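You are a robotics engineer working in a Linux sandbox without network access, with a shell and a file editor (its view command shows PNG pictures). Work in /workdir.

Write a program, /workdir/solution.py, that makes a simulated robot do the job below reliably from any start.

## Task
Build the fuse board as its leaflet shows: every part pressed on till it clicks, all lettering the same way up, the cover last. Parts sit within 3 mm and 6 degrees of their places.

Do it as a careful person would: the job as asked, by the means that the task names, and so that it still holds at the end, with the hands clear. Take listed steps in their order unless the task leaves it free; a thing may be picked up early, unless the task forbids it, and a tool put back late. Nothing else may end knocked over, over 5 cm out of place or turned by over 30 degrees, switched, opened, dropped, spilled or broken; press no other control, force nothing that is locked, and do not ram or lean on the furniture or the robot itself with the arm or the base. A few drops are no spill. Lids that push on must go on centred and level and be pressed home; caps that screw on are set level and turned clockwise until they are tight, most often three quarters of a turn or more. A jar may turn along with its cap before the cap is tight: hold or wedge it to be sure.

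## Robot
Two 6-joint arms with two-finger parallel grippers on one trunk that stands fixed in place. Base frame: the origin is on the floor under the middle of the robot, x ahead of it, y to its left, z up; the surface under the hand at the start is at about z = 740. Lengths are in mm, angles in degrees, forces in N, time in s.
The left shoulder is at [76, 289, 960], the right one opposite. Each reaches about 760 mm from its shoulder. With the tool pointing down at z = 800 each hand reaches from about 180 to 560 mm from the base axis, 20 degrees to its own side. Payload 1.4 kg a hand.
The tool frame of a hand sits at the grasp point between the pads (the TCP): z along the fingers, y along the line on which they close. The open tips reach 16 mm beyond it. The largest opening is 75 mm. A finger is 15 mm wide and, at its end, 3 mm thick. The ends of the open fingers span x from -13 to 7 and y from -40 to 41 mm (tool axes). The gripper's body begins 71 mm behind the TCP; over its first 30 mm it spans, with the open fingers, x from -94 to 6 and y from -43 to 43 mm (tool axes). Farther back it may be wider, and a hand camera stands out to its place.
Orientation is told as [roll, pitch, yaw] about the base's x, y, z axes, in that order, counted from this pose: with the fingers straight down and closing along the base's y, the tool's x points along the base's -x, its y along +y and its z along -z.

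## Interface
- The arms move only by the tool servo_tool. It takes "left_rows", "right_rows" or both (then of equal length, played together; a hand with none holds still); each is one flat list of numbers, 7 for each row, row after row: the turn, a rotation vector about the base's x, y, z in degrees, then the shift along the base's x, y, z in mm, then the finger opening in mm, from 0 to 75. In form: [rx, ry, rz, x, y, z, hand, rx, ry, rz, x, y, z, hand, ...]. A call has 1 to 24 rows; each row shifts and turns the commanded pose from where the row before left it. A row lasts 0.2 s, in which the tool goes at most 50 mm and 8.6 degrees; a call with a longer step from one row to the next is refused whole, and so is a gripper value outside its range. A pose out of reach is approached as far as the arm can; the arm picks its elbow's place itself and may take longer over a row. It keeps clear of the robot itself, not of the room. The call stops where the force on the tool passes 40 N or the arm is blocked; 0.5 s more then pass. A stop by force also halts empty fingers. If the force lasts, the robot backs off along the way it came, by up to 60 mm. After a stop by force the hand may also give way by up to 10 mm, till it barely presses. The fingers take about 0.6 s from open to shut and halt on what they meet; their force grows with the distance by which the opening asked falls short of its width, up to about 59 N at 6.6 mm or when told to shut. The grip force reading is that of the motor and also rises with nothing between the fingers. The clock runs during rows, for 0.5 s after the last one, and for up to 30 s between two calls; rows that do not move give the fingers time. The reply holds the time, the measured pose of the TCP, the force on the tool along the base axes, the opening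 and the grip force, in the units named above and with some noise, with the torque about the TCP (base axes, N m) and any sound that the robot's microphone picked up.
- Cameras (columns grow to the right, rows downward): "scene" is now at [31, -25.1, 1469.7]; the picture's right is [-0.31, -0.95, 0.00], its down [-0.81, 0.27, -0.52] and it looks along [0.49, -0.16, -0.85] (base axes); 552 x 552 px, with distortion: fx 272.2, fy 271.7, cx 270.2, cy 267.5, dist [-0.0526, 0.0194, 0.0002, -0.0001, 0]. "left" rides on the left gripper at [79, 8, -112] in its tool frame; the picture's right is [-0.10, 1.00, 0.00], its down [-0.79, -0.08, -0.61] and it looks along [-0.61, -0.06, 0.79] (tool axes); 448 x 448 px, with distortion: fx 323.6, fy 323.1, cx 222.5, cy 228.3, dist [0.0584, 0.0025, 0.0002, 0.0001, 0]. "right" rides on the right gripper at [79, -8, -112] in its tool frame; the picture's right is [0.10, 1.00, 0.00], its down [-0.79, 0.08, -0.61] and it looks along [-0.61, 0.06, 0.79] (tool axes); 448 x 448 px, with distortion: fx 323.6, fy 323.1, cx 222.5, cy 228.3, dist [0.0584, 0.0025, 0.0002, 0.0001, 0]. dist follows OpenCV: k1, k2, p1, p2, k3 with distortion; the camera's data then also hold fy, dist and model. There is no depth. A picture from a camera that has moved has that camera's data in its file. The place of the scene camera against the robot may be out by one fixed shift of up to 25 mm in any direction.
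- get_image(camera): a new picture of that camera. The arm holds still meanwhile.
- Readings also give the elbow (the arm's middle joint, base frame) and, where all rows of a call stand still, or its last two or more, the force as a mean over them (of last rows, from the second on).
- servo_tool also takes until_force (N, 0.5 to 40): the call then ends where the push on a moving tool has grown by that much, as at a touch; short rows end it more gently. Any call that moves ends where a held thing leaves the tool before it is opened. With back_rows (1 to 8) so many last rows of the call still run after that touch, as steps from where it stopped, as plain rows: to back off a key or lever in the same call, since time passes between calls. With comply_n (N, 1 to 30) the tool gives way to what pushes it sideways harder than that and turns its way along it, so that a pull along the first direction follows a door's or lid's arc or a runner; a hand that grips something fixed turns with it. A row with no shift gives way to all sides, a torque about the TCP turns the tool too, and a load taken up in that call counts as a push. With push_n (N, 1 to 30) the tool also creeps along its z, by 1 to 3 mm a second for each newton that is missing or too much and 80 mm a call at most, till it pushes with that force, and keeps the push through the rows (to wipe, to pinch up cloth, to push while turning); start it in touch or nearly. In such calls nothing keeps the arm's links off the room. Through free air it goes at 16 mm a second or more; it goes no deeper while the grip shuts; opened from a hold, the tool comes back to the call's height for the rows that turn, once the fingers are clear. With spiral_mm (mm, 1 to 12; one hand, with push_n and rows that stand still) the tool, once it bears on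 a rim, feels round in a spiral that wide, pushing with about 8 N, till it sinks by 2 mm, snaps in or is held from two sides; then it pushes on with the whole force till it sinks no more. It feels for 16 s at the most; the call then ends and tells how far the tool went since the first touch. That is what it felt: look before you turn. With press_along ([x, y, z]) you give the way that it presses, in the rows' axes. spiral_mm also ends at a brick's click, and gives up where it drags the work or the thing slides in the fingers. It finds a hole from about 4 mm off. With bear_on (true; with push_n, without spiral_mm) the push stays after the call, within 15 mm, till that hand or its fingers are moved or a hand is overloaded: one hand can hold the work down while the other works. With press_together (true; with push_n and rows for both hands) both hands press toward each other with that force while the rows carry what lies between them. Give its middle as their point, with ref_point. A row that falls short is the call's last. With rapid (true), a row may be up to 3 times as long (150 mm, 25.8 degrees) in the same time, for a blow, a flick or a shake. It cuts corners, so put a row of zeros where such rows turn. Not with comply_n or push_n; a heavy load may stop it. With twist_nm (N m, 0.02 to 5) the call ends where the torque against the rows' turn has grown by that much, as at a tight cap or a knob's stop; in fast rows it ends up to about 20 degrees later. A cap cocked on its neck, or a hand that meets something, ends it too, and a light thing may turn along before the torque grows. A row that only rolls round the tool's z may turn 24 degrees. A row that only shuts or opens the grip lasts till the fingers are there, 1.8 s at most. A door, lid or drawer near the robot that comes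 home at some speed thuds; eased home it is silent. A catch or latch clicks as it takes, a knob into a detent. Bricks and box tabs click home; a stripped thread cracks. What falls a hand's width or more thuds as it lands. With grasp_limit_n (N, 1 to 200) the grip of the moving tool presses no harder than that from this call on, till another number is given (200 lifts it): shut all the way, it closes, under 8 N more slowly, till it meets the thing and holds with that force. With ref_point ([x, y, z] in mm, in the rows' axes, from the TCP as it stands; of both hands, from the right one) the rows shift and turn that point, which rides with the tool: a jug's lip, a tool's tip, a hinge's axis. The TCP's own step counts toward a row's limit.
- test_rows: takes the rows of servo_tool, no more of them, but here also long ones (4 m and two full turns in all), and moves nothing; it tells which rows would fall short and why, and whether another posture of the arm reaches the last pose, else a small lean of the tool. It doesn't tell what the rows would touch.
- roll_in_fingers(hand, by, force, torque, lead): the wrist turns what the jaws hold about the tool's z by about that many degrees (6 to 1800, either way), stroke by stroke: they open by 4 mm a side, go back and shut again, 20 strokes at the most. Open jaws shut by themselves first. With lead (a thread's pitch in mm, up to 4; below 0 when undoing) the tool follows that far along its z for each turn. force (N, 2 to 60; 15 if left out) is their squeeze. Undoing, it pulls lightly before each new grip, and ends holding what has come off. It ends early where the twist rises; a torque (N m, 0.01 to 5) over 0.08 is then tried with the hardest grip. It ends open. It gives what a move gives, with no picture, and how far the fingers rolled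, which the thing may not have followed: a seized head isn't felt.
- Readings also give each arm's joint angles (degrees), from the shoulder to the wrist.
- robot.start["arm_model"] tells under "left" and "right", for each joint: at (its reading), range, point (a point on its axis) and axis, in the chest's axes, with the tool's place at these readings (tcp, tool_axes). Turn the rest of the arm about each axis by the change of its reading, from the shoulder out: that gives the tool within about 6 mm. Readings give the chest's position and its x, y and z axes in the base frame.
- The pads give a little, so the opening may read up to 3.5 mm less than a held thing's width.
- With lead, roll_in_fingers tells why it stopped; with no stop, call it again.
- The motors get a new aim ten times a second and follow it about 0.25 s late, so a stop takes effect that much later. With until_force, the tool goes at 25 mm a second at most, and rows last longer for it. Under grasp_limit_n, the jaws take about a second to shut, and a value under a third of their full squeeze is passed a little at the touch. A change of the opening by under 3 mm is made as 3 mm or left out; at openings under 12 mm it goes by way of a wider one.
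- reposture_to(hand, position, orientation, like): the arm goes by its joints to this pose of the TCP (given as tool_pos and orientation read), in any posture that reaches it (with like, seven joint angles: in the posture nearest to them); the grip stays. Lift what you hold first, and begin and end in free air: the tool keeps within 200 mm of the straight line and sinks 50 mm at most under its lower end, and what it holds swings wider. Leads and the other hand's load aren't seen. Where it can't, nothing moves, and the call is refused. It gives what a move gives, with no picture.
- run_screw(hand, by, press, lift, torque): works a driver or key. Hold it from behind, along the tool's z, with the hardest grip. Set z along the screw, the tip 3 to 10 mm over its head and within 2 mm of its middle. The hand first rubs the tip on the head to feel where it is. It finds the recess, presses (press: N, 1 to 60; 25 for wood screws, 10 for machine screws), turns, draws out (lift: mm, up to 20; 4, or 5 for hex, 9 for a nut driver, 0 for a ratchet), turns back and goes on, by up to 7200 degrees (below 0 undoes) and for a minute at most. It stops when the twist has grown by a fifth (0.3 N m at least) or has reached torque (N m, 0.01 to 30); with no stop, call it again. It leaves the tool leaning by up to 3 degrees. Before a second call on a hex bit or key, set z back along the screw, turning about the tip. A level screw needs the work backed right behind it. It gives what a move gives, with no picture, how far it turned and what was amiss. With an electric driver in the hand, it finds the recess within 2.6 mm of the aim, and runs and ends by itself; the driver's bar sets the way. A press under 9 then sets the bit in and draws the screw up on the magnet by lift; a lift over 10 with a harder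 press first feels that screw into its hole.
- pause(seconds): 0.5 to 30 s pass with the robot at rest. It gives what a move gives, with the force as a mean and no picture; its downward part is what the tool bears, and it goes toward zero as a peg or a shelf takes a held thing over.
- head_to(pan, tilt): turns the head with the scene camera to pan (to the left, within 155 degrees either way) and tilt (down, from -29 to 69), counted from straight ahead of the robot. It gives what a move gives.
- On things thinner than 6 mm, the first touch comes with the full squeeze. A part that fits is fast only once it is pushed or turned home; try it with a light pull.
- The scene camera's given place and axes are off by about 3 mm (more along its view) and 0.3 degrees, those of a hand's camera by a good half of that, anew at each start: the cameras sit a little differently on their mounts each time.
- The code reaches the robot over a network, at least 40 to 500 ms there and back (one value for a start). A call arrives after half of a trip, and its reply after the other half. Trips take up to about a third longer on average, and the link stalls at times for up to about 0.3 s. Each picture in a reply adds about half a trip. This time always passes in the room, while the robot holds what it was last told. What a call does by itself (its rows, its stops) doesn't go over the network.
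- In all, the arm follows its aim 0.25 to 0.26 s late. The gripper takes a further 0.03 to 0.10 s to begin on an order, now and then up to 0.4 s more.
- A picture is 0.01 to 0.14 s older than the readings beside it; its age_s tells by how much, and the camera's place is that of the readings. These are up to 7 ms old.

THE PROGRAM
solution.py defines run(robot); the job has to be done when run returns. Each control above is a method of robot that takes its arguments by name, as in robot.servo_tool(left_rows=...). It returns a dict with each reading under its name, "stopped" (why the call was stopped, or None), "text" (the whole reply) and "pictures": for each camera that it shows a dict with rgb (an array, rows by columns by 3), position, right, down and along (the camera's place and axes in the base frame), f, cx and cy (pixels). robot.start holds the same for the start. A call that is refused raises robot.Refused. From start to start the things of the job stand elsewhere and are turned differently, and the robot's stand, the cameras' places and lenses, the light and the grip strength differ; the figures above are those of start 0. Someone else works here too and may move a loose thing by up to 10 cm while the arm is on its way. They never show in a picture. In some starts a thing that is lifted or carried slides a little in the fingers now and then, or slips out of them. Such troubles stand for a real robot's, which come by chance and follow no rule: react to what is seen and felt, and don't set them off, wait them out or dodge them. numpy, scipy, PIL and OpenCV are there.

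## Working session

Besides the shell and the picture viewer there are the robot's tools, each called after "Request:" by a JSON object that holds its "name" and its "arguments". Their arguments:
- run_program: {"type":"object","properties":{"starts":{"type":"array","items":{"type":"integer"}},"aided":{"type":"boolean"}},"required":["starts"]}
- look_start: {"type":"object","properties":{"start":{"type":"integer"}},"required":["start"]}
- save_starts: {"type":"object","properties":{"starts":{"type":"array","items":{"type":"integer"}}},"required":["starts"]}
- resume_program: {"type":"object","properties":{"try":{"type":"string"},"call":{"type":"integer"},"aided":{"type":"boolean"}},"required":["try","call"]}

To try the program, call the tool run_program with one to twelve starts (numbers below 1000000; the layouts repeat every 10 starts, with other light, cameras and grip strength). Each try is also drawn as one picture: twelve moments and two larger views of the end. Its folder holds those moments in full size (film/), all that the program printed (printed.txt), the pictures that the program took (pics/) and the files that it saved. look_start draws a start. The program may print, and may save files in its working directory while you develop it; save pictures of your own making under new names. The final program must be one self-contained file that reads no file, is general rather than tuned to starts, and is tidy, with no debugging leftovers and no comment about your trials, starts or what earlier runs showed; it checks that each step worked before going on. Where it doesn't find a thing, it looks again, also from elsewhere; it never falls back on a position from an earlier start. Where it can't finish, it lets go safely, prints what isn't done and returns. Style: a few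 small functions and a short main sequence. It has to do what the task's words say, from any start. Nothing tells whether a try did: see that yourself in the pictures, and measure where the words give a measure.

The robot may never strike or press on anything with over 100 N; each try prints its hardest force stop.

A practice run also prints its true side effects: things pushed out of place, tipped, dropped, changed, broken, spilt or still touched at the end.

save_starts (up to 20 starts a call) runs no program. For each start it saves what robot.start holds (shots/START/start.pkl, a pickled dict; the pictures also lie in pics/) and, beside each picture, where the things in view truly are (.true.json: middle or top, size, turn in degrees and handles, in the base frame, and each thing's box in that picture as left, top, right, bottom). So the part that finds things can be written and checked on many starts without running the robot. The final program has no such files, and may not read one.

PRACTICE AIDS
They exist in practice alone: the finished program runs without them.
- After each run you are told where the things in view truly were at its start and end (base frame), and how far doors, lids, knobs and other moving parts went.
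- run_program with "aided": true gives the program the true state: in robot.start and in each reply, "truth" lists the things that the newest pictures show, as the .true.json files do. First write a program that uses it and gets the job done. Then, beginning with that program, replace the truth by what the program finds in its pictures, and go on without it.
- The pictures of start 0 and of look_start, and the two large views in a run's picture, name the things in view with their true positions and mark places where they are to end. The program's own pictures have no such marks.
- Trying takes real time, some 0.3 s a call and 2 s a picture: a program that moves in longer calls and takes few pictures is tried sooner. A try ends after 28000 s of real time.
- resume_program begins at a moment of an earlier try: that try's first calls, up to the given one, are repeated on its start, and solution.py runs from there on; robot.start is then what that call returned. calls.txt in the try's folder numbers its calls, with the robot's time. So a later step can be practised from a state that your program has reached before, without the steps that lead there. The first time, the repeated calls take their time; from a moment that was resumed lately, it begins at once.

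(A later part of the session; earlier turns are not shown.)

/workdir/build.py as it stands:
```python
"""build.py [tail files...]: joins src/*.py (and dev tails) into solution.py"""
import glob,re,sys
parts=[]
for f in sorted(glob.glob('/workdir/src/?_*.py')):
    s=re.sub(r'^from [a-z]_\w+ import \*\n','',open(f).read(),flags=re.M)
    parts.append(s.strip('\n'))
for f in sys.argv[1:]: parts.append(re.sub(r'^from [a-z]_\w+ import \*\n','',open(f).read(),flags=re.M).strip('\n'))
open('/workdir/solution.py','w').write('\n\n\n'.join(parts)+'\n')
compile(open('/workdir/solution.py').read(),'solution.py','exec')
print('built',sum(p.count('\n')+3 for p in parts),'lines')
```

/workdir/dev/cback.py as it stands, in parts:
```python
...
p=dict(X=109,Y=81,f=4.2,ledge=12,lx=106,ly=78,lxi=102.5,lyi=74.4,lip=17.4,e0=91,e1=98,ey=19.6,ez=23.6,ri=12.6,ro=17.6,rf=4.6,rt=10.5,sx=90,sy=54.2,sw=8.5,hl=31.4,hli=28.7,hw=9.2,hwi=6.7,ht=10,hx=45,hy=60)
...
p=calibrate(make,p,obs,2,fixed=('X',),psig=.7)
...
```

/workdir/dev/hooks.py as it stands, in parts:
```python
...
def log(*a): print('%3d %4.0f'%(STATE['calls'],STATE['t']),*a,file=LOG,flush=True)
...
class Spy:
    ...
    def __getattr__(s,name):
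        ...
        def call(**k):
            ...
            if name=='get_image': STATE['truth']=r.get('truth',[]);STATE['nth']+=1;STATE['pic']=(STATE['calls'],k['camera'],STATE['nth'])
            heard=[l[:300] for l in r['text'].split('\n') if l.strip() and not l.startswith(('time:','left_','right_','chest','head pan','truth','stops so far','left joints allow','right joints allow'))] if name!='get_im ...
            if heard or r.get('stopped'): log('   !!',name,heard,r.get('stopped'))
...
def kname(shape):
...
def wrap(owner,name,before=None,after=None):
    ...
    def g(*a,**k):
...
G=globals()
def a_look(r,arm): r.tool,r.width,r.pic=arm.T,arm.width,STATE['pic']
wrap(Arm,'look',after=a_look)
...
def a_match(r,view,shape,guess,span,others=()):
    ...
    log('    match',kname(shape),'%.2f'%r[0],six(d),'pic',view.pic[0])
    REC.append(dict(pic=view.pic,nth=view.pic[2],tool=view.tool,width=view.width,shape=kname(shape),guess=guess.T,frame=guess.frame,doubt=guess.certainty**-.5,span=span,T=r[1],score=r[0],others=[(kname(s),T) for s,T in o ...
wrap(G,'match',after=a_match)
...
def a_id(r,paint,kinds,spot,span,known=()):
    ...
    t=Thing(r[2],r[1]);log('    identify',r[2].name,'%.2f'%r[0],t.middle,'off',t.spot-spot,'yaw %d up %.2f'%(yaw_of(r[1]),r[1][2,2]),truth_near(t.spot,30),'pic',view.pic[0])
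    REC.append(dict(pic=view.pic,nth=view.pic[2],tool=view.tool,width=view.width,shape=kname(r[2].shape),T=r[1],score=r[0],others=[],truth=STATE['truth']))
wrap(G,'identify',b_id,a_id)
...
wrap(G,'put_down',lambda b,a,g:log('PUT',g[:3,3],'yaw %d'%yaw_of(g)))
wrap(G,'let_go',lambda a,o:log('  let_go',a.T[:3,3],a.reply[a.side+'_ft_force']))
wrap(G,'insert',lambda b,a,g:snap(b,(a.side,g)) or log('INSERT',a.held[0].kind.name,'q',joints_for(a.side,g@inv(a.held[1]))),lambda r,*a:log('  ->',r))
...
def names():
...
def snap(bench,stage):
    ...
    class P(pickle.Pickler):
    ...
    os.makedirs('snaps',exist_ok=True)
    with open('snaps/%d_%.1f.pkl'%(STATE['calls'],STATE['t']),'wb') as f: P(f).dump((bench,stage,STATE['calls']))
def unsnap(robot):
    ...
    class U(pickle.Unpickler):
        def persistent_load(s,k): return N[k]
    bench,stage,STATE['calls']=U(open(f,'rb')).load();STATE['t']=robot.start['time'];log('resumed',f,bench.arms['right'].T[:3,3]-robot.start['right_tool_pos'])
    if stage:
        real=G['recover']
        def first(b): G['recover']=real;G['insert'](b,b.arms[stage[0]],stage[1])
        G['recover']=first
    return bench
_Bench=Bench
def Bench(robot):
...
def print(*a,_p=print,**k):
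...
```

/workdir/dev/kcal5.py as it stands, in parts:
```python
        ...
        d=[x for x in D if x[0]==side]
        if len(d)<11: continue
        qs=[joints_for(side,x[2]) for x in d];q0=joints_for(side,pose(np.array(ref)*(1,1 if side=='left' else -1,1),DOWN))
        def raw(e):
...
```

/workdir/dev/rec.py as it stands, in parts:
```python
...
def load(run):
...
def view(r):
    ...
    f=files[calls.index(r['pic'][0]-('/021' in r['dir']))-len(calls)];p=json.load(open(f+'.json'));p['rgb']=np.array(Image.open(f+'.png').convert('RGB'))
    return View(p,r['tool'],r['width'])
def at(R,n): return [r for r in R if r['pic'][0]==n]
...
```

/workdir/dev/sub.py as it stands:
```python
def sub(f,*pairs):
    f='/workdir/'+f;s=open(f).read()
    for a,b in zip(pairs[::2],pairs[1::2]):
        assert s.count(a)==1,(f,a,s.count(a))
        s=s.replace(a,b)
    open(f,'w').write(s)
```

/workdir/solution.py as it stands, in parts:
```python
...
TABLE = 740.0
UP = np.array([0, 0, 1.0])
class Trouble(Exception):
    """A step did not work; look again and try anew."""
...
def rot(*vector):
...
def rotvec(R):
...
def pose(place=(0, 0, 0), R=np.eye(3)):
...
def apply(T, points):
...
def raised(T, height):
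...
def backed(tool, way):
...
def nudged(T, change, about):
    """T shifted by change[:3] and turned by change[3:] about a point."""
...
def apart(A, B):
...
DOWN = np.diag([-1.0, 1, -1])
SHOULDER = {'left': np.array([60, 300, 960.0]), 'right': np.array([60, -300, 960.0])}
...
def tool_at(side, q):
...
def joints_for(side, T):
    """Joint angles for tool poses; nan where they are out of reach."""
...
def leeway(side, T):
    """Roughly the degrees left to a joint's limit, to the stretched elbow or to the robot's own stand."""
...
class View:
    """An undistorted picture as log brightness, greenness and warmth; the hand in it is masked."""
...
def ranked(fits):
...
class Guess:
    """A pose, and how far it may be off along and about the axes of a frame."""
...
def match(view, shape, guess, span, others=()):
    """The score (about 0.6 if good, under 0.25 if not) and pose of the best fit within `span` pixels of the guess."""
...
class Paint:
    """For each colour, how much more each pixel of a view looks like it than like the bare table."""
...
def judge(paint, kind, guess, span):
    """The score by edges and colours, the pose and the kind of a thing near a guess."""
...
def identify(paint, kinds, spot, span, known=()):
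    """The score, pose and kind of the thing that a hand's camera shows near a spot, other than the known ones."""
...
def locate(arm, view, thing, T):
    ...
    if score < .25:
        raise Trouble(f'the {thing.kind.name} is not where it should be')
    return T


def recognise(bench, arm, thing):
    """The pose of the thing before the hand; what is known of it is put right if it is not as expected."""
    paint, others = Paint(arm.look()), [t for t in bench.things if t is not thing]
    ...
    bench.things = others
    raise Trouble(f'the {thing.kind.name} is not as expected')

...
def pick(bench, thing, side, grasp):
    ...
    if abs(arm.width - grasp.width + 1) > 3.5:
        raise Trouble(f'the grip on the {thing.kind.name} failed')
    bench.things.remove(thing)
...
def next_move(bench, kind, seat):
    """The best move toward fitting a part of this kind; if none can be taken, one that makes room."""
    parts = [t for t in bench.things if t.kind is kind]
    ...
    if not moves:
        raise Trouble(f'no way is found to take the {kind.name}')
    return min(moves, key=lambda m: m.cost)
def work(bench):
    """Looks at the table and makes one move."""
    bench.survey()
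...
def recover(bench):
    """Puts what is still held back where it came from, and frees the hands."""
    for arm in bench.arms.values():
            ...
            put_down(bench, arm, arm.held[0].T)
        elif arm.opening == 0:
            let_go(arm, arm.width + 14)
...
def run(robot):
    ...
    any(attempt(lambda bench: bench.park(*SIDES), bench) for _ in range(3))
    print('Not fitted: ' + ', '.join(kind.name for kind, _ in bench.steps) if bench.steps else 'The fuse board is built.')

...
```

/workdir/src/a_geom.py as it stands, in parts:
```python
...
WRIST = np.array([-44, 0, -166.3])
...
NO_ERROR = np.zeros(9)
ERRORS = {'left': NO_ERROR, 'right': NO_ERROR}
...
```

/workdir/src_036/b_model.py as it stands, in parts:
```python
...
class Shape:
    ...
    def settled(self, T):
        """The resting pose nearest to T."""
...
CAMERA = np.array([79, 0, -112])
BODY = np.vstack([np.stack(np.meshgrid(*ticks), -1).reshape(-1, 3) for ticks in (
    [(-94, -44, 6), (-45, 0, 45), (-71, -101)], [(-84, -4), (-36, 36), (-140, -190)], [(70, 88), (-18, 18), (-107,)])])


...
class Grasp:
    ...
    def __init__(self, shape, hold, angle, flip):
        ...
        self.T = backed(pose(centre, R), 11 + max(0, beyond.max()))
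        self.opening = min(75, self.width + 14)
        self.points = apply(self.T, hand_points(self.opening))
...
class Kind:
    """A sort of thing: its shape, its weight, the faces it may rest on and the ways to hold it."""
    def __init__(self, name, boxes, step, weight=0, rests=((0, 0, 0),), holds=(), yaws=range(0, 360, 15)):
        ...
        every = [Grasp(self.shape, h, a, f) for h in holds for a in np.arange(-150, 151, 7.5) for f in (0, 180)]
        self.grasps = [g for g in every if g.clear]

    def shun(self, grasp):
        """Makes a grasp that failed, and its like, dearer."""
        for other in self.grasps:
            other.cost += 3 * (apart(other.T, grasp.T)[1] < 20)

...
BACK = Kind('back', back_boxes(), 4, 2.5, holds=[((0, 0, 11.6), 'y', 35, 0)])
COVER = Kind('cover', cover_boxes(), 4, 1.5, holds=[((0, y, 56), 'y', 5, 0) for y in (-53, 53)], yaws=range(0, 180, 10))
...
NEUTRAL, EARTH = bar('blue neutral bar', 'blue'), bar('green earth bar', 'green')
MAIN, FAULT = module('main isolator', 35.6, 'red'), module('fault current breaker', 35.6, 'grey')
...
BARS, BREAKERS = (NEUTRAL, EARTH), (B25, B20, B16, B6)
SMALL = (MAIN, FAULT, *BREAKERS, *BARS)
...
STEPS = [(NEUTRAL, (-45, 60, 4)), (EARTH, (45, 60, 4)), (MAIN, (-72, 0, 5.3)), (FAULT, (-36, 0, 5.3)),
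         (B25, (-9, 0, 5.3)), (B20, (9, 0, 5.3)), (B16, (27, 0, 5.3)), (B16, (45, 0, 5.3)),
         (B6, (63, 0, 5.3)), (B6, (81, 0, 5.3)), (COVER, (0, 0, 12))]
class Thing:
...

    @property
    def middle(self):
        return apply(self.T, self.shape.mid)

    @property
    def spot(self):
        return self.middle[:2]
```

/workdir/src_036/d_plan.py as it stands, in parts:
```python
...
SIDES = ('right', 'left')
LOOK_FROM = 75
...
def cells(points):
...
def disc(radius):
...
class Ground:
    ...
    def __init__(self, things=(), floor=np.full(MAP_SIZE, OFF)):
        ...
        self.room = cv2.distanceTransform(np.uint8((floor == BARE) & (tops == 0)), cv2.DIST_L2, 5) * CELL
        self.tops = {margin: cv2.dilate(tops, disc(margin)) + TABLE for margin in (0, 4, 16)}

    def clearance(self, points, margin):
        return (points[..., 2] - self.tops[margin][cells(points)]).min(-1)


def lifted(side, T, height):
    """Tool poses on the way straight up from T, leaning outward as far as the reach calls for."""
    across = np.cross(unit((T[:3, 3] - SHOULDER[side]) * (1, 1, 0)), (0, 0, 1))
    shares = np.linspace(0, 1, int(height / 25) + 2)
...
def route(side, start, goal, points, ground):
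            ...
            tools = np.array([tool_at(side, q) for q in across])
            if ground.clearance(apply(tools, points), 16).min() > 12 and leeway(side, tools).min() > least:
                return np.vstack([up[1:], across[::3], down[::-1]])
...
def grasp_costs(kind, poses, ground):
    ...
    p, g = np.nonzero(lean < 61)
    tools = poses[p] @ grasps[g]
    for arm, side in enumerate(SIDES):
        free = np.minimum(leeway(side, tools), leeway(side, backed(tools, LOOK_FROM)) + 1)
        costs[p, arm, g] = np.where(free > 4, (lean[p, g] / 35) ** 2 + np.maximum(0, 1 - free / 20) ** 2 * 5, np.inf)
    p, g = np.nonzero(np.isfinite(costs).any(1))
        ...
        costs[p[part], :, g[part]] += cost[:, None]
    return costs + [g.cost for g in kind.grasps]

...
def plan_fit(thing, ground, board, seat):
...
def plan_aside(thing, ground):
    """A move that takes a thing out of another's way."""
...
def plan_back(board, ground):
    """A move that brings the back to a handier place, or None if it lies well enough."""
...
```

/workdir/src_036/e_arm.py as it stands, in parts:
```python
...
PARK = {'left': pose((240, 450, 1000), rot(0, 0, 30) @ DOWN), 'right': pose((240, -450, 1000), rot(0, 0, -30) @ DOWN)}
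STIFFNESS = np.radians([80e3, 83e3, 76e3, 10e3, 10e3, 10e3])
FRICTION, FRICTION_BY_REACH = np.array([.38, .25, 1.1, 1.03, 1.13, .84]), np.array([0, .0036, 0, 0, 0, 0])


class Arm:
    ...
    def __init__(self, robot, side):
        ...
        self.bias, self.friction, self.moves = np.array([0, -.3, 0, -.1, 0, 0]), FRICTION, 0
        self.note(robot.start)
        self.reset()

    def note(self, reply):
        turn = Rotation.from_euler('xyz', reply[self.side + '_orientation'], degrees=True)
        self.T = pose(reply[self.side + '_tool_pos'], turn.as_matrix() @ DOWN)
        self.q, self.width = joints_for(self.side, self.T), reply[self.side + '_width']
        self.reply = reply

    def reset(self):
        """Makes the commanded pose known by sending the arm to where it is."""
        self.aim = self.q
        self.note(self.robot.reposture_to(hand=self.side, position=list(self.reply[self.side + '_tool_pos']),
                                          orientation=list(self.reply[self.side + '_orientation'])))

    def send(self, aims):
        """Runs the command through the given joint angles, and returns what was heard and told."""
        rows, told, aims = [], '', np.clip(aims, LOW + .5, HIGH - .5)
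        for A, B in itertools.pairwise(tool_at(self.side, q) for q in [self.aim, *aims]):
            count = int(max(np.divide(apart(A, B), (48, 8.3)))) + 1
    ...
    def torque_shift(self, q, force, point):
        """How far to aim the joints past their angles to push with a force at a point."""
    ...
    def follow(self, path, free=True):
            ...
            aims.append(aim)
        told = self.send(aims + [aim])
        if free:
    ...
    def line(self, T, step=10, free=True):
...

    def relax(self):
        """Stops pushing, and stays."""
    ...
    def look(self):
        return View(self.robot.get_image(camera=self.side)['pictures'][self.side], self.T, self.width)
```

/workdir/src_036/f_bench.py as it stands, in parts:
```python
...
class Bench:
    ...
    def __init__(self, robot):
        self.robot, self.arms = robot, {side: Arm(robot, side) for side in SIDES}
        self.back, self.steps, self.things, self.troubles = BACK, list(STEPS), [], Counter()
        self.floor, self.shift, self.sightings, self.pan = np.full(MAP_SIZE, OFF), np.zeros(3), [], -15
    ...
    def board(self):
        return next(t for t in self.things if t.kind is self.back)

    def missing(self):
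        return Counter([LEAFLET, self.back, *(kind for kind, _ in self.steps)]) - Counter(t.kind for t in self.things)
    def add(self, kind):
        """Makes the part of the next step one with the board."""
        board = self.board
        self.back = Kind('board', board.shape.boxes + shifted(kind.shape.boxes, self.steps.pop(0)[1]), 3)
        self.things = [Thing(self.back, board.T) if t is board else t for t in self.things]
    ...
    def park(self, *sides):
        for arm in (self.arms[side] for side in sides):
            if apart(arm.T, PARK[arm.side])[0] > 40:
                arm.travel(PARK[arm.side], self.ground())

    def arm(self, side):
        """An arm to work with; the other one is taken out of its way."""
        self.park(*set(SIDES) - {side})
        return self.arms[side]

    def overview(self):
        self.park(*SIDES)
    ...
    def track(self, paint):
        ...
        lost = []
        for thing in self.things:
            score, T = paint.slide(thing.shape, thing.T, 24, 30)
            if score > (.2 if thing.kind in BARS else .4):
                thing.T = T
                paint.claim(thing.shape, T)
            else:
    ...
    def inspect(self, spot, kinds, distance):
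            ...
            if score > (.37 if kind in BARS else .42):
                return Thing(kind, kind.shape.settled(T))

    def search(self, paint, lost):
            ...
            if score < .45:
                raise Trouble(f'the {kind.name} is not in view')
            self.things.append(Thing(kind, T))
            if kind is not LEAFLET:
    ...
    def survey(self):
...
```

View /workdir/m.png

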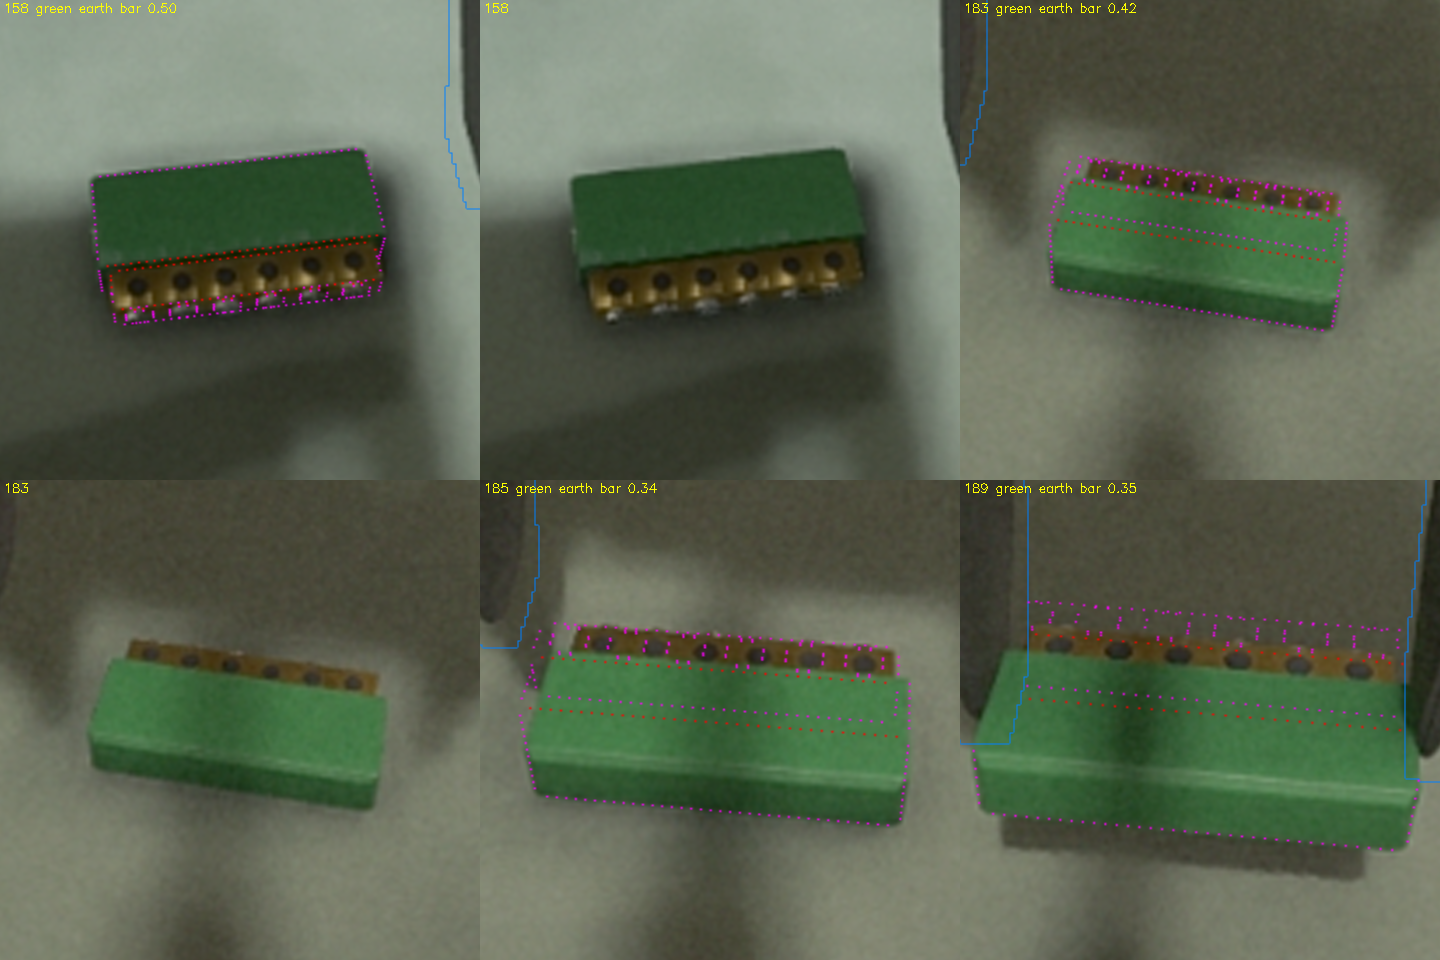

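```bash
cd /workdir; python3 - <<'EOF'
import sys;sys.path.insert(0,'dev')
from sub import sub
sub('src/b_model.py',
'''BODY = np.vstack([np.stack(np.meshgrid(*ticks), -1).reshape(-1, 3) for ticks in (
    [(-94, -44, 6), (-45, 0, 45), (-71, -101)], [(-84, -4), (-36, 36), (-140, -190)], [(70, 88), (-18, 18), (-107,)])])''',
'''BODY = np.vstack([np.stack(np.meshgrid(*ticks), -1).reshape(-1, 3) for ticks in (
    [(-94, 6), range(-45, 46, 18), (-71,)], [(-74, -54, -34, -14), (-45, 45), (-71,)], [(-94, -44, 6), (-45, 0, 45), (-101,)],
    [(-84, -4), (-36, 0, 36), (-135,)], [(70, 88), (-18, 0, 18), (-107,)])])''',
"self.opening = min(75, self.width + 14)","self.opening = min(75, self.width + 16)",
'''        self.grasps = [g for g in every if g.clear]
''','''        self.grasps = [g for g in every if g.clear]
        self.dislike = np.zeros(len(self.grasps))
''',
'''        for other in self.grasps:
            other.cost += 3 * (apart(other.T, grasp.T)[1] < 20)''',
'''        self.dislike += [1.5 * (apart(other.T, grasp.T)[1] < 20) for other in self.grasps]''')
sub('src/d_plan.py',
'''        self.tops = {margin: cv2.dilate(tops, disc(margin)) + TABLE for margin in (0, 4, 16)}
''','''        self.tops = {margin: cv2.dilate(tops, disc(margin)) + TABLE for margin in (0, 4, 16)}
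        self.wrist_floor = np.max([cv2.dilate(tops, disc(r)) + h for r, h in ((36, 68), (56, 56), (72, 32))], 0) + TABLE
''',
'''        return (points[..., 2] - self.tops[margin][cells(points)]).min(-1)
''','''        return (points[..., 2] - self.tops[margin][cells(points)]).min(-1)

    def wrist_clearance(self, tools):
        wrists = tools[..., :3, 3] + tools[..., :3, :3] @ WRIST
        return wrists[..., 2] - self.wrist_floor[cells(wrists)]
''',
'''            if ground.clearance(apply(tools, points), 16).min() > 12 and leeway(side, tools).min() > least:''',
'''            clear = min(ground.clearance(apply(tools, points), 16).min() - 12, ground.wrist_clearance(tools).min())
            if clear > 0 and leeway(side, tools).min() > least:''',
'''    tools = poses[p] @ grasps[g]
''','''    tools = poses[p] @ grasps[g]
    clear = np.minimum(ground.wrist_clearance(tools), ground.wrist_clearance(backed(tools, LOOK_FROM))) > 0
''',
"np.where(free > 4, (lean[p, g] / 35)","np.where(clear & (free > 4), (lean[p, g] / 35)",
"return costs + [g.cost for g in kind.grasps]","return costs + kind.dislike + [g.cost for g in kind.grasps]")
sub('src/e_arm.py',
'''FRICTION, FRICTION_BY_REACH = np.array([.38, .25, 1.1, 1.03, 1.13, .84]), np.array([0, .0036, 0, 0, 0, 0])
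''','''FRICTION, FRICTION_BY_REACH = np.array([.38, .25, 1.1, 1.03, 1.13, .84]), np.array([0, .0036, 0, 0, 0, 0])
LIKELY_ERROR = np.array([.3, .5, .5, 4, 2, 2, 30, 30, 30])
''',
'''        self.note(robot.start)
        self.reset()

    def note(self, reply):
        turn = Rotation.from_euler('xyz', reply[self.side + '_orientation'], degrees=True)
        self.T = pose(reply[self.side + '_tool_pos'], turn.as_matrix() @ DOWN)
        self.q, self.width = joints_for(self.side, self.T), reply[self.side + '_width']
        self.reply = reply
''','''        self.sightings, self.clicks, ERRORS[side] = [], 0, NO_ERROR
        self.note(robot.start)
        self.reset()

    @property
    def T(self):
        return tool_at(self.side, self.q)

    def note(self, reply):
        turn = Rotation.from_euler('xyz', reply[self.side + '_orientation'], degrees=True)
        self.reading = pose(reply[self.side + '_tool_pos'], turn.as_matrix() @ DOWN)
        self.q, self.width = joints_for(self.side, self.reading, NO_ERROR), reply[self.side + '_width']
        self.reply = self.listen(reply)

    def listen(self, reply):
        """Counts the parts that are heard to click on, less those that pop off."""
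        heard = ''.join(line for line in reply['text'].splitlines() if line.startswith('heard'))
        self.clicks += heard.count('snap') - heard.count('pop')
        return reply

    def calibrate(self, shape, T):
        """Learns the arm's errors from a thing that is seen at T and must rest on the table; returns its pose anew."""
        seen, middle = inv(self.T) @ T, pose(shape.mid)
        trust = min(1.3, shape.size / 110) * np.array([70, 70, 70, .5])
        self.sightings = self.sightings[-14:] + [(self.q, seen @ middle, (shape.settled(T) @ middle)[2], trust)]
        ahead = pose(SHOULDER[self.side] + (290, 0, 0), DOWN)
        home = joints_for(self.side, ahead, NO_ERROR)

        def misfit(error):
            off = [((tool_at(self.side, q, error) @ U)[2] - rest) * weight for q, U, rest, weight in self.sightings]
            return np.r_[np.ravel(off), error / LIKELY_ERROR, (tool_at(self.side, home, error) - ahead)[:3, 3] / (2, 2, 4)]

        ERRORS[self.side] = least_squares(misfit, ERRORS[self.side], loss='soft_l1', f_scale=2, x_scale=LIKELY_ERROR, ftol=.01).x
        return self.T @ seen
''',
'''    def send(self, aims):
        """Runs the command through the given joint angles, and returns what was heard and told."""''',
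'''    def send(self, aims, free=False):
        """Runs the command through joint angles and returns what was told. In free air a stop is a trouble."""''',
"itertools.pairwise(tool_at(self.side, q) for q in [self.aim, *aims])","itertools.pairwise(tool_at(self.side, q, NO_ERROR) for q in [self.aim, *aims])",
'''                self.aim = self.q
                raise Trouble(f'the {self.side} arm stopped: {self.reply["stopped"]}')
''','''                self.aim = self.q
                if free or 'left the tool' in told:
                    raise Trouble(f'the {self.side} arm {self.reply["stopped"]}')
                return told
''',
"told = self.send(aims + [aim])","told = self.send(aims + [aim], free)",
'''    def relax(self):''','''    def press(self, point, sideways=0):
        """Pushes down at a point, harder and harder; tells whether something clicked."""
        q = self.q
        for force in range(9, 40, 3):
            told = self.follow([q + self.torque_shift(q, sideways - force * UP, point)], False)
            if 'snap' in told or self.reply['stopped']:
                break
        return 'snap' in told

    def relax(self):''',
'''        return View(self.robot.get_image(camera=self.side)['pictures'][self.side], self.T, self.width)''',
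'''        view = View(self.listen(self.robot.get_image(camera=self.side))['pictures'][self.side], self.reading, self.width)
        view.T = self.T @ inv(self.reading) @ view.T
        return view''')
sub('src/f_bench.py',
'''self.back, self.steps, self.things, self.troubles = BACK, list(STEPS), [], Counter()''',
'''self.back, self.steps, self.things, self.clicks_due = BACK, list(STEPS), [], 0''',
'''    def missing(self):''','''    @property
    def loose(self):
        """How many of the parts on the board have not clicked."""
        return max(0, self.clicks_due - sum(arm.clicks for arm in self.arms.values()))

    def missing(self):''',
'''        board = self.board
        self.back = Kind(''','''        board, self.clicks_due, kind.dislike = self.board, self.clicks_due + 1, 0 * kind.dislike
        self.back = Kind(''',
'''        for arm in (self.arms[side] for side in sides):
            if apart(arm.T, PARK[arm.side])[0] > 40:
                arm.travel(PARK[arm.side], self.ground())
''','''        for arm in (self.arms[side] for side in sides):
            if not arm.parked:
                arm.travel(PARK[arm.side], self.ground())
''',
'''        self.park(*set(SIDES) - {side})
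        return''','''        self.park(*set(SIDES) - {side})
        if self.arms[side].parked:
            self.arms[side].reset()
        return''',
"return Thing(kind, kind.shape.settled(T))","return Thing(kind, kind.shape.settled(arm.calibrate(kind.shape, T)))")
sub('src/e_arm.py','''    def note(self, reply):''','''    @property
    def parked(self):
        return apart(self.T, PARK[self.side])[0] < 40

    def note(self, reply):''')
EOF
cat > src/g_task.py <<'EOF'
from f_bench import *
# ---------------------------------------------------------------- picking up and putting down

HALF_TURN = pose(R=rot(0, 0, 180))


def widening(view, shape, guess, frame, tries, others):
    """The best match of a shape; each try (doubt, span) is made only if the ones before were poor."""
    fits = []
    for doubt, span in tries:
        fits.append(match(view, shape, Guess(guess, frame, doubt), span, others))
        if fits[-1][0] > .47:
            break
    return ranked(fits)[0]


def locate(arm, view, thing, T):
    """The pose of a thing near T as the hand's camera shows it."""
    others = [(arm.held[0].shape, arm.T @ arm.held[1])] if arm.held else []
    tries = (np.repeat((4, 1.2), 3), 10), (np.repeat((10, 2.5), 3), 40)
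    score, T = widening(view, thing.shape, T, pose(arm.T[:3, 3]), tries, others)
    if score < .25:
        raise Trouble(f'the {thing.kind.name} is not where it should be')
    return T


def gauge(arm, view, others=()):
    """Measures how the held thing sits between the fingers."""
    thing, T = arm.held
    tries = ((1.5, .7, 1.5, .7, 1.5, .7), 8), ((4, 1.5, 4, .7, 4, .7), 18)
    score, T = widening(view, thing.shape, arm.T @ T, arm.T, tries, others)
    if score > .25:
        arm.held = thing, inv(arm.T) @ T
    return score


def recognise(bench, arm, thing):
    """The pose of the thing before the hand; what is known of it is put right if it is not as expected."""
    paint, others = Paint(arm.look()), [t for t in bench.things if t is not thing]
    score, T, kind = judge(paint, thing.kind, Guess(thing.T, pose(arm.T[:3, 3]), (10, 10, 10, 2.5, 2.5, 4)), 40)
    afresh = identify(paint, SMALL if kind in SMALL else [kind], Thing(kind, T).spot if score > .3 else thing.spot, 25, others)
    score, T, kind = ranked([(score + .04, T, kind), afresh])[0]
    if score > .4:
        T = arm.calibrate(kind.shape, T)
        if kind in (*BARS, COVER) and apart(T, thing.T)[1] > 90:
            T = T @ HALF_TURN
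        if kind is thing.kind and max(np.divide(apart(T, thing.T), (30, 14))) < 1:
            return T
        others.append(Thing(kind, kind.shape.settled(T)))
    bench.things = others
    raise Trouble(f'the {thing.kind.name} is not as expected')


def line_up(arm, thing, T, tool):
    """Brings the hand in line with a pose in the thing's frame, a little short of it; returns the thing's pose."""
    for _ in range(4):
        arm.line(backed(T @ tool, 33))
        T = locate(arm, arm.look(), thing, T)
        if norm((inv(arm.T) @ T @ tool)[:2, 3] * (.7, 1)) < 3:
            break
    return T


def pick(bench, thing, side, grasp):
    arm = bench.arm(side)
    arm.opening = grasp.opening
    arm.travel(backed(thing.T @ grasp.T, LOOK_FROM), bench.ground())
    T = line_up(arm, thing, recognise(bench, arm, thing), grasp.T)
    arm.line(T @ grasp.T, 5, free=False)
    miss = inv(arm.T) @ T @ grasp.T
    arm.grip(0)
    if abs(arm.width - grasp.width + 1) > 3.5:
        thing.kind.shun(grasp)
        raise Trouble(f'the grip on the {thing.kind.name} failed')
    bench.things.remove(thing)
    arm.held = thing, pose(miss[:3, 3] * (1, 0, 1), rot(0, rotvec(miss[:3, :3])[1], 0)) @ inv(grasp.T)
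    arm.follow(joints_for(side, lifted(side, arm.T, 30)))
    gauge(arm, arm.look())
    return arm


def let_go(arm, opening):
    arm.held = None
    arm.relax()
    arm.grip(min(75, opening))
    arm.line(backed(arm.T, 35), free=False)


def put_down(bench, arm, goal):
    arm.travel(raised(goal @ inv(arm.held[1]), 25), bench.ground())
    gauge(arm, arm.look())
    thing, held = arm.held
    tool = goal @ inv(held)
    for depth in range(-3, 45, 5):
        arm.line(raised(tool, -depth), 7, free=False)
        if arm.T[2, 3] > tool[2, 3] - depth + 5:
            break
    thing.T = thing.shape.settled(arm.T @ held)
    bench.things.append(thing)
    let_go(arm, arm.width + 16)
EOF
cat > src/h_fit.py <<'EOF'
from g_task import *
# ---------------------------------------------------------------- fitting a part

# Ways into a seat: shift along the board's x, y, z; lean about its x, y; push along its x, y, z. The part comes down
# leaning and beside its place, slides till its low edge meets the seat's wall, and straightens.
BAR_WAY = [(-2.5, 2.5, 13, 12, 3, 0, 0, 0), (-2.5, 2.5, 6, 12, 3, 0, 0, 0), (.6, -.3, 5, 12, 3, .6, -.6, -.5),
           (.5, -.4, 1.5, 3, 0, .4, -.4, -2), (0, 0, 1.5, 0, 0, 0, 0, -4)]
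HOOK = [(0, .5, 3.5, 5, 1, -.7, 1, -.4), (0, .3, 1.5, 0, .5, -.7, .8, -2), (0, 0, 1.5, 0, 0, -.7, 0, -5)]
MAIN_WAY = [(3, -2.5, 24, 5, 0, 0, 0, 0), (3, -2.5, 10, 5, 1, 0, 0, 0), (0, -2.5, 4.5, 5, 1, 0, 0, 0), *HOOK]
MODULE_WAY = [(6, 0, 24, 0, 1.5, 0, 0, 0), (0, 0, 23, 0, 1.5, -.5, 0, 0), (0, -2.5, 10, 5, 1.5, -.5, 0, 0),
              (0, -2.5, 4.5, 5, 1, -.5, 0, 0), *HOOK]
COVER_WAY = [(2, -3, 31, 5, 1.5, 0, 0, 0), (2, -3, 16, 5, 1.5, 0, 0, -.5), (-.6, .6, 15, 5, 1.5, -1.5, 1.5, -1),
             (-.5, .5, 11, 0, 0, -1, 1, -2), (0, 0, 1.5, 0, 0, 0, 0, -4)]
WAYS = {NEUTRAL: BAR_WAY, EARTH: BAR_WAY, MAIN: MAIN_WAY, COVER: COVER_WAY}


class Fit:
    """The way of a held part into its seat on the board."""

    def __init__(self, bench, arm, goal):
        self.arm, self.board, self.kind = arm, bench.board, arm.held[0].kind
        self.seat, self.T = inv(self.board.T) @ goal, self.board.T
        self.way = np.array(WAYS.get(self.kind, MODULE_WAY), float)

    def tool(self, x, y, z, *lean):
        """The tool's pose with the part shifted from its seat, and leaning."""
        part = nudged(self.seat, (x, y, z, *lean, 0), self.seat[:3, 3] + 45 * UP * (self.kind is COVER))
        return self.T @ part @ inv(self.arm.held[1])

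    def look(self):
        """Finds board and part anew; returns the part's shift from its seat in the board's axes."""
        view = self.arm.look()
        self.T = locate(self.arm, view, self.board, self.T)
        gauge(self.arm, view, [(self.board.shape, self.T)])
        return (inv(self.T) @ self.arm.T @ self.arm.held[1] - self.seat)[:3, 3]

    def slide(self):
        """Goes the way into the seat; tells whether that made the part click."""
        path, side = [], self.arm.side
        point = (self.tool(0, 0, 0, 0, 0) if self.kind is COVER else self.T @ self.seat)[:3, 3]
        for step in (step for a, b in itertools.pairwise(self.way) for step in np.linspace(a, b, 5)[1:]):
            q = joints_for(side, self.tool(*step[:5]))
            path.append(q + self.arm.torque_shift(q, self.T[:3, :3] @ step[5:], point))
        return 'snap' in self.arm.follow(path, False)

    def press(self):
        """Presses the part till it clicks. The cover is held too far from its middle for that, and is pressed later."""
        return self.kind is COVER or self.arm.press((self.T @ self.seat)[:3, 3], self.T[:3, :2] @ self.way[-1, 5:7])


def insert(bench, arm, goal):
    fit, ground = Fit(bench, arm, goal), bench.ground()
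    start = fit.way[0, :5]
    above = start + (0, 0, max(10, 8 - ground.clearance(apply(goal, arm.held[0].shape.rim), 16) - start[2]), 0, 0)
    arm.travel(fit.tool(*above), ground)
    fit.look()
    arm.line(fit.tool(*above))
    for _ in range(4):
        arm.line(fit.tool(*start))
        fit.look()
        if fit.slide() or fit.look()[2] < 4.4 and fit.press():
            bench.add(fit.kind)
            let_go(arm, arm.width + (7 if fit.kind in BARS else 12))
            return True
        arm.relax()
        arm.line(raised(arm.T, start[2] - 5), 5, False)


def press_home(bench, kind, seat):
    """Presses with the fingertips on a part that lies in its place: on a nose, or on both sides of the cover's window."""
    spot, opening = ((0, 0, 47), 64) if kind is COVER else ((0, 6, 66), 0)
    board, point = bench.board, np.add(seat, spot)
    tools = {lean: backed(pose(point, rot(0, lean[0], 0) @ rot(0, 0, lean[1]) @ DOWN), 17)
             for lean in itertools.product(range(-24, 25, 6), (0, 180))}
    side, lean = max(itertools.product(SIDES, tools), key=lambda way: min(
        15, *leeway(way[0], np.array([backed(board.T @ tools[way[1]], k) for k in (0, 50)]))) - abs(way[1][0]) / 3)
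    arm = bench.arm(side)
    arm.opening = opening
    arm.travel(backed(board.T @ tools[lean], 50), bench.ground())
    T = line_up(arm, board, locate(arm, arm.look(), board, board.T), tools[lean])
    arm.line(raised(T @ tools[lean], -3), 5, free=False)
    arm.press(apply(T, point))
    let_go(arm, opening)


def fasten(bench):
    """Presses the parts on the rail and the cover again, the last one first, while a click is owed."""
    for kind, seat in STEPS[len(BARS):len(STEPS) - len(bench.steps)][::-1]:
        if bench.loose:
            press_home(bench, kind, seat)
    if bench.loose and not bench.steps:
        raise Trouble('the cover does not click')
    bench.clicks_due -= bench.loose
EOF
cat > src/i_main.py <<'EOF'
from h_fit import *
# ---------------------------------------------------------------- the job

MOVES_PER_PART = 12


def next_move(bench, kind, seat):
    """The best move toward fitting a part of this kind; if none can be taken, one that makes room."""
    parts = [t for t in bench.things if t.kind is kind]
    moves = [plan_fit(t, bench.ground(t), bench.board, seat) for t in parts]
    if not any(np.isfinite(m.cost) for m in moves):
        beside = [t for t in bench.things if t.kind in SMALL and any(0 < norm(t.spot - p.spot) < 150 for p in parts)]
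        moves = [plan_aside(t, bench.ground(t)) for t in beside
                 if any(np.isfinite(plan_fit(p, bench.ground(p, t), bench.board, seat).cost) for p in parts)]
    moves = [m for m in moves if np.isfinite(m.cost)]
    if not moves:
        raise Trouble(f'no way is found to take the {kind.name}')
    return min(moves, key=lambda m: m.cost)


def work(bench):
    """Looks at the table and makes one move."""
    bench.survey()
    if bench.loose:
        return fasten(bench)
    kind, seat = bench.steps[0]
    if bench.missing()[kind]:
        raise Trouble(f'the {kind.name} is not found')
    move = bench.back is BACK and plan_back(bench.board, bench.ground(bench.board)) or next_move(bench, kind, seat)
    arm = pick(bench, move.thing, move.side, move.grasp)
    if not move.final:
        put_down(bench, arm, move.goal)
    elif insert(bench, arm, move.goal):
        fasten(bench)
    else:
        kind.shun(move.grasp)
        raise Trouble(f'the {kind.name} does not click')


def recover(bench):
    """Puts what is still held back where it came from, and frees the hands."""
    for arm in bench.arms.values():
        if arm.held and arm.width > 2:
            put_down(bench, arm, arm.held[0].T)
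        elif arm.opening == 0 and not arm.parked:
            let_go(arm, arm.width + 16)


def attempt(action, bench):
    """Does something, and tells whether that went without trouble."""
    try:
        recover(bench)
        action(bench)
        return True
    except Trouble as trouble:
        print(trouble)


def run(robot):
    bench, moves = Bench(robot), Counter()
    while (bench.steps or bench.loose) and moves[len(bench.steps)] < MOVES_PER_PART:
        moves[len(bench.steps)] += 1
        attempt(work, bench)
    any(attempt(lambda bench: bench.park(*SIDES), bench) for _ in range(3))
    if bench.steps:
        print('Not fitted: ' + ', '.join(kind.name for kind, _ in bench.steps))
    else:
        print('Not every part was heard to click.' if bench.loose else 'The fuse board is built.')
EOF
python3 - <<'EOF'
import sys;sys.path.insert(0,'dev')
from sub import sub
sub('dev/hooks.py',"def a_look(r,arm): r.tool,r.width,r.pic=arm.T,arm.width,STATE['pic']","def a_look(r,arm): r.tool,r.width,r.pic,r.fix=arm.T,arm.width,STATE['pic'],arm.T@inv(arm.reading)",
"REC.append(dict(pic=view.pic,nth=view.pic[2],tool=view.tool,width=view.width,shape=kname(shape)","REC.append(dict(fix=view.fix,pic=view.pic,nth=view.pic[2],tool=view.tool,width=view.width,shape=kname(shape)",
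"REC.append(dict(pic=view.pic,nth=view.pic[2],tool=view.tool,width=view.width,shape=kname(r[2].shape)","REC.append(dict(fix=view.fix,pic=view.pic,nth=view.pic[2],tool=view.tool,width=view.width,shape=kname(r[2].shape)",
"'head pan','truth','stops so far',","'head pan','truth','stops so far',' stops so far',",
"if l.strip() and not l.startswith","if l.strip() and not l.strip().startswith",
"P(f).dump((bench,stage,STATE['calls']))","P(f).dump((bench,stage,STATE['calls'],dict(ERRORS),{k:v.dislike for k,v in names().items() if isinstance(v,Kind)}))",
"bench,stage,STATE['calls']=U(open(f,'rb')).load();","bench,stage,STATE['calls'],E,D=U(open(f,'rb')).load();ERRORS.update(E);[setattr(N[k],'dislike',v) for k,v in D.items() if len(v)==len(N[k].dislike)];",
"bench.arms['right'].T[:3,3]-robot","bench.arms['right'].reading[:3,3]-robot",
"wrap(G,'let_go',","wrap(Arm,'calibrate',after=lambda r,a,s,T:log('    calibrated',a.side[0],ERRORS[a.side],apply(r,s.mid),'tilt %.1f'%apart(r,s.settled(r))[1]))\nwrap(G,'press_home',lambda b,k,s:log('PRESS',k.name,s,'loose',b.loose),lambda r,b,k,s:log('  loose',b.loose))\nwrap(G,'let_go',",
"def first(b): G['recover']=real;G['insert'](b,b.arms[stage[0]],stage[1])","def first(b):\n            G['recover']=real\n            if G['insert'](b,b.arms[stage[0]],stage[1]): fasten(b)\n            else: raise Trouble('no click')")
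sub('dev/rec.py',"    return View(p,r['tool'],r['width'])","    fix=r.get('fix',np.eye(4));v=View(p,None if r['tool'] is None else inv(fix)@r['tool'],r['width']);v.T=fix@v.T\n    return v")
EOF
grep -n "stops so far" runs/036_start23/log.txt | head -2; grep -n "'stops so far'" runs/036_start23/solution.py | head -1 | cut -c1-50; python3 build.py dev/truth.py dev/hooks.py; cat tplan.py
```

```text
147:153  377    !! servo_tool ['the right forearm leant on something, up to 14 N', 'stops so far: 1', 'stopped in row 7 (right hand): the arm was blocked; the commanded pose is now the measured one'] stopped in row 7 (right hand): the arm was blocked; the commanded pose is now the measured one
151:154  383    !! servo_tool ['the right forearm leant on something, up to 17 N', 'stops so far: 1'] None
built 1508 lines
import sys;sys.path[:0]=['/workdir/src','/workdir/dev']
import time
from i_main import *
from show import gathered,view_of,true_things,yaw_of,pickle
shifts=pickle.load(open('/workdir/dev/shifts.pkl','rb'))
def bench_of(s):
    e=gathered(s)[0];b=Bench.__new__(Bench);b.things=true_things(e['truth']);b.back=BACK
    v=view_of(e);v.T[:3,3]+=shifts[s];P=Paint(v)
    if not any(t.kind is LEAFLET for t in b.things): b.things.append(Thing(LEAFLET,find(P,LEAFLET)[1]))
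    b.track(P);b.chart(P);return b
def check(b,m):
    g=m.grasp;U=backed(m.thing.T@g.T,75);n=''
    try:
        route(m.side,PARK[m.side],U,hand_points(g.opening),b.ground())
        if not m.final: route(m.side,lifted(m.side,m.thing.T@g.T,30)[-1],raised(m.goal@g.T,25),np.vstack([hand_points(0),apply(inv(g.T),m.thing.shape.rim)]),b.ground(m.thing))
    except Trouble as e: n=' NOROUTE'
    return n
if __name__=='__main__':
  for s in map(int,sys.argv[1:]):
    b=bench_of(20+s);board=b.board
    m=plan_back(board,b.ground(board))
    print('== layout',s,len(b.things),'unhandy %.1f'%unhandy(board.T),(m.goal[:2,3].round(),round(yaw_of(m.goal)),'%.1f'%unhandy(m.goal),check(b,m)) if m else '')
    if m: board.T=m.goal
    for kind,seat in STEPS:
        line='';t0=time.time()
        for n in range(6):
            try: m=next_move(b,kind,seat)
            except Trouble as e: line+=' NONE';break
            g=m.grasp;t=m.thing;lean=lambda T:np.degrees(np.arccos(-(T@g.T)[2,2].clip(-1,1)))
            if n==0:line='%s %.1f:'%(t.spot.round(),m.cost)
            line+=' [%s%s %s%+.0f %.0f/%.0f%s%s]'%('' if t.kind is kind else t.kind.name[:5]+' ',m.side[0],g.axis,g.angle,lean(t.T),lean(m.goal),'' if m.final else ' to %d,%d'%tuple(m.goal[:2,3]),check(b,m))
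            t.T=m.goal
            if m.final:break
        b.things.remove(t if t.kind is kind and t in b.things else [t for t in b.things if t.kind is kind][0]);board.shape=Shape(board.shape.boxes+shifted(kind.shape.boxes,seat),30)
        if n>1 or 'NO' in line or kind is COVER and n: print('  %-8s'%kind.name[:8],line,'%.1fs'%(time.time()-t0))
```

```bash
cd /workdir; python3 - <<'EOF'
import sys;sys.path.insert(0,'dev')
from sub import sub
sub('src/i_main.py',"elif arm.opening == 0 and not arm.parked:","elif arm.opening == 0:",
'''    if bench.loose:
        return fasten(bench)
    kind, seat = bench.steps[0]
    if bench.missing()[kind]:
        raise Trouble(f'the {kind.name} is not found')
''','''    if bench.loose:
        return fasten(bench)
    kind, seat = bench.steps[0]
    if not any(t.kind is kind for t in bench.things):
        raise Trouble(f'the {kind.name} is not found')
''')
sub('src/f_bench.py','''        return next(t for t in self.things if t.kind is self.back)
''','''        for thing in self.things:
            if thing.kind is self.back:
                return thing
        raise Trouble('the back is not found')
''','''                raise Trouble(f'the {kind.name} is not in view')
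''','''                continue
''')
EOF
(python3 tplan.py 0 1 2 3 4 > /tmp/a.txt 2>&1 &  python3 tplan.py 5 6 7 8 9 > /tmp/b.txt 2>&1; wait); cat /tmp/a.txt /tmp/b.txt
```

```text
== layout 0 13 unhandy 28.3 (array([ 452., -117.]), -72, '0.8', '')
  green ea [ 472. -263.] 29.8: [r x+82 8/8 to 524,-299] [r x+45 45/45 to 334,-270] [r x-8 8/8] 6.0s
  main iso [ 593. -365.] 32.3: [fault r z+120 30/30 to 561,-400] [r z+60 30/30 to 565,-486] [r y+60 30/60 to 326,-252] [r y+0 0/0] 18.9s
== layout 1 13 unhandy 2.4 
  blue neu [ 496. -413.] 24.7: [r x+98 8/8 to 344,-36] [r x+45 45/45 to 322,-239] [r x-8 8/8] 5.9s
  green ea [550. 128.] 23.8: [l x+105 15/15 to 326,-82] [r x+45 45/45 to 324,-221] [r x-8 8/8] 5.6s
  main iso [ 630. -571.] 39.3: [r z+128 38/38 to 502,-502] [r y+112 23/23 to 327,-293] [r y+45 45/45 to 501,-383] [r y+8 8/8] 10.3s
== layout 2 13 unhandy 8.1 (array([ 490., -161.]), -82, '2.2', '')
  blue neu [309. -71.] 23.5: [l x+82 8/8 to 314,170] [l x+52 38/53 to 321,-107] [r x-15 15/15] 5.9s
  green ea [ 360. -177.] 23.6: [r x+90 0/0 to 313,-97] [r x+45 45/45 to 336,-230] [r x-15 15/15] 5.8s
  main iso [ 662. -381.] 26.8: [r z+120 30/30 to 563,-516] [r y+60 30/60 to 336,-232] [r y+8 8/8] 7.5s
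  fault cu [ 545. -331.] 18.1: [r y+105 15/15 to 345,-237] [r y+52 37/53 to 536,-377] [r y+8 8/8] 7.1s
== layout 3 13 unhandy 23.8 (array([ 448., -176.]), 99, '0.7', '')
  blue neu [ 272. -142.] 22.3: [r x+105 15/15 to 289,-180] [r x+52 37/53 to 281,-57] [r x+0 0/0] 5.8s
  main iso [ 512. -533.] 20.4: [r y+105 15/15 to 294,-303] [r y+45 45/45 to 314,-20] [r y+0 0/0] 6.7s
== layout 4 13 unhandy 10.8 (array([ 361., -140.]), -73, '5.0', '')
  blue neu [355.  43.] 0.8: [black r y+15 15/15 to 495,-28] [l z-15 15/15 to 342,68] [r x+45 45/45 to 552,-506] [r x+8 8/8] 12.4s
  green ea [ 487. -299.] 23.5: [r x+90 0/0 to 496,-293] [r x+45 45/45 to 555,-487] [r x+8 8/8] 5.6s
  main iso [ 483. -407.] 15.8: [r y+82 8/8 to 501,-470] [r y+45 45/45 to 490,-399] [r y+0 0/0] 6.6s
  fault cu [ 521. -143.] 16.9: [r y+105 15/15 to 483,-274] [r y+60 30/60 to 478,-329] [r y+0 0/0] 6.9s
== layout 5 13 unhandy 8.6 (array([ 442., -147.]), 115, '0.1', '')
  blue neu [281.  12.] 24.3: [r z+8 8/7 to 488,-448] [r x+52 37/53 to 489,-497] [r x+0 0/0] 5.6s
  green ea [ 255. -134.] 24.8: [r z+0 0/0 to 473,-467] [r x+52 37/53 to 502,-430] [r x+0 0/0] 5.4s
  fault cu [ 268. -255.] 25.9: [r y+75 15/15 to 555,-474] [r y+52 37/52 to 504,-433] [r y+8 7/8] 6.7s
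== layout 6 13 unhandy 7.5 
  blue neu [ 309. -216.] 24.6: [l x+68 23/23 to 325,140] [l x+52 38/53 to 334,153] [r x-22 23/23] 6.1s
  main iso [ 618. -490.] 26.4: [r z+75 15/15 to 353,-247] [r y+45 45/45 to 346,-188] [r y+15 15/15] 7.4s
== layout 7 13 unhandy 44.7 (array([ 476., -165.]), -78, '0.9', '')
  blue neu [ 333. -211.] 22.5: [r z+8 8/8 to 314,103] [l x+52 38/53 to 326,104] [r x-8 8/8] 6.0s
  green ea [321.  -3.] 20.1: [l x+90 0/0 to 407,195] [l x+52 37/53 to 337,105] [r x-8 8/8] 6.5s
  fault cu [ 572. -323.] 19.9: [r y+112 22/23 to 328,-240] [r y+52 37/52 to 535,-410] [r y+8 7/8] 6.9s
== layout 8 13 unhandy 4.0 
  green ea [ 272. -204.] 33.2: [r z+15 15/15 to 568,-146] [r x+45 45/45 to 266,-246] [r x+0 0/0] 5.1s
  main iso [ 546. -509.] 21.0: [r y+112 23/23 to 488,-518] [r y+52 37/53 to 488,-516] [r y+8 8/8] 6.6s
== layout 9 13 unhandy 50.2 (array([ 529., -210.]), 111, '4.5', '')
  blue neu [337. -33.] 18.9: [l x+90 0/0 to 324,19] [r x+52 37/53 to 351,-8] [r x+0 0/0] 6.8s
  green ea [ 329. -214.] 18.9: [r x+82 8/8 to 362,-224] [r x+52 37/53 to 340,-102] [r x+0 0/0] 6.6s
  fault cu [ 550. -451.] 19.8: [r y+112 23/23 to 347,-273] [r y+60 30/60 to 350,-74] [r y+8 8/8] 7.3s
```

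```bash
cd /workdir; python3 build.py dev/truth.py dev/hooks.py
```

```text
built 1511 lines
```

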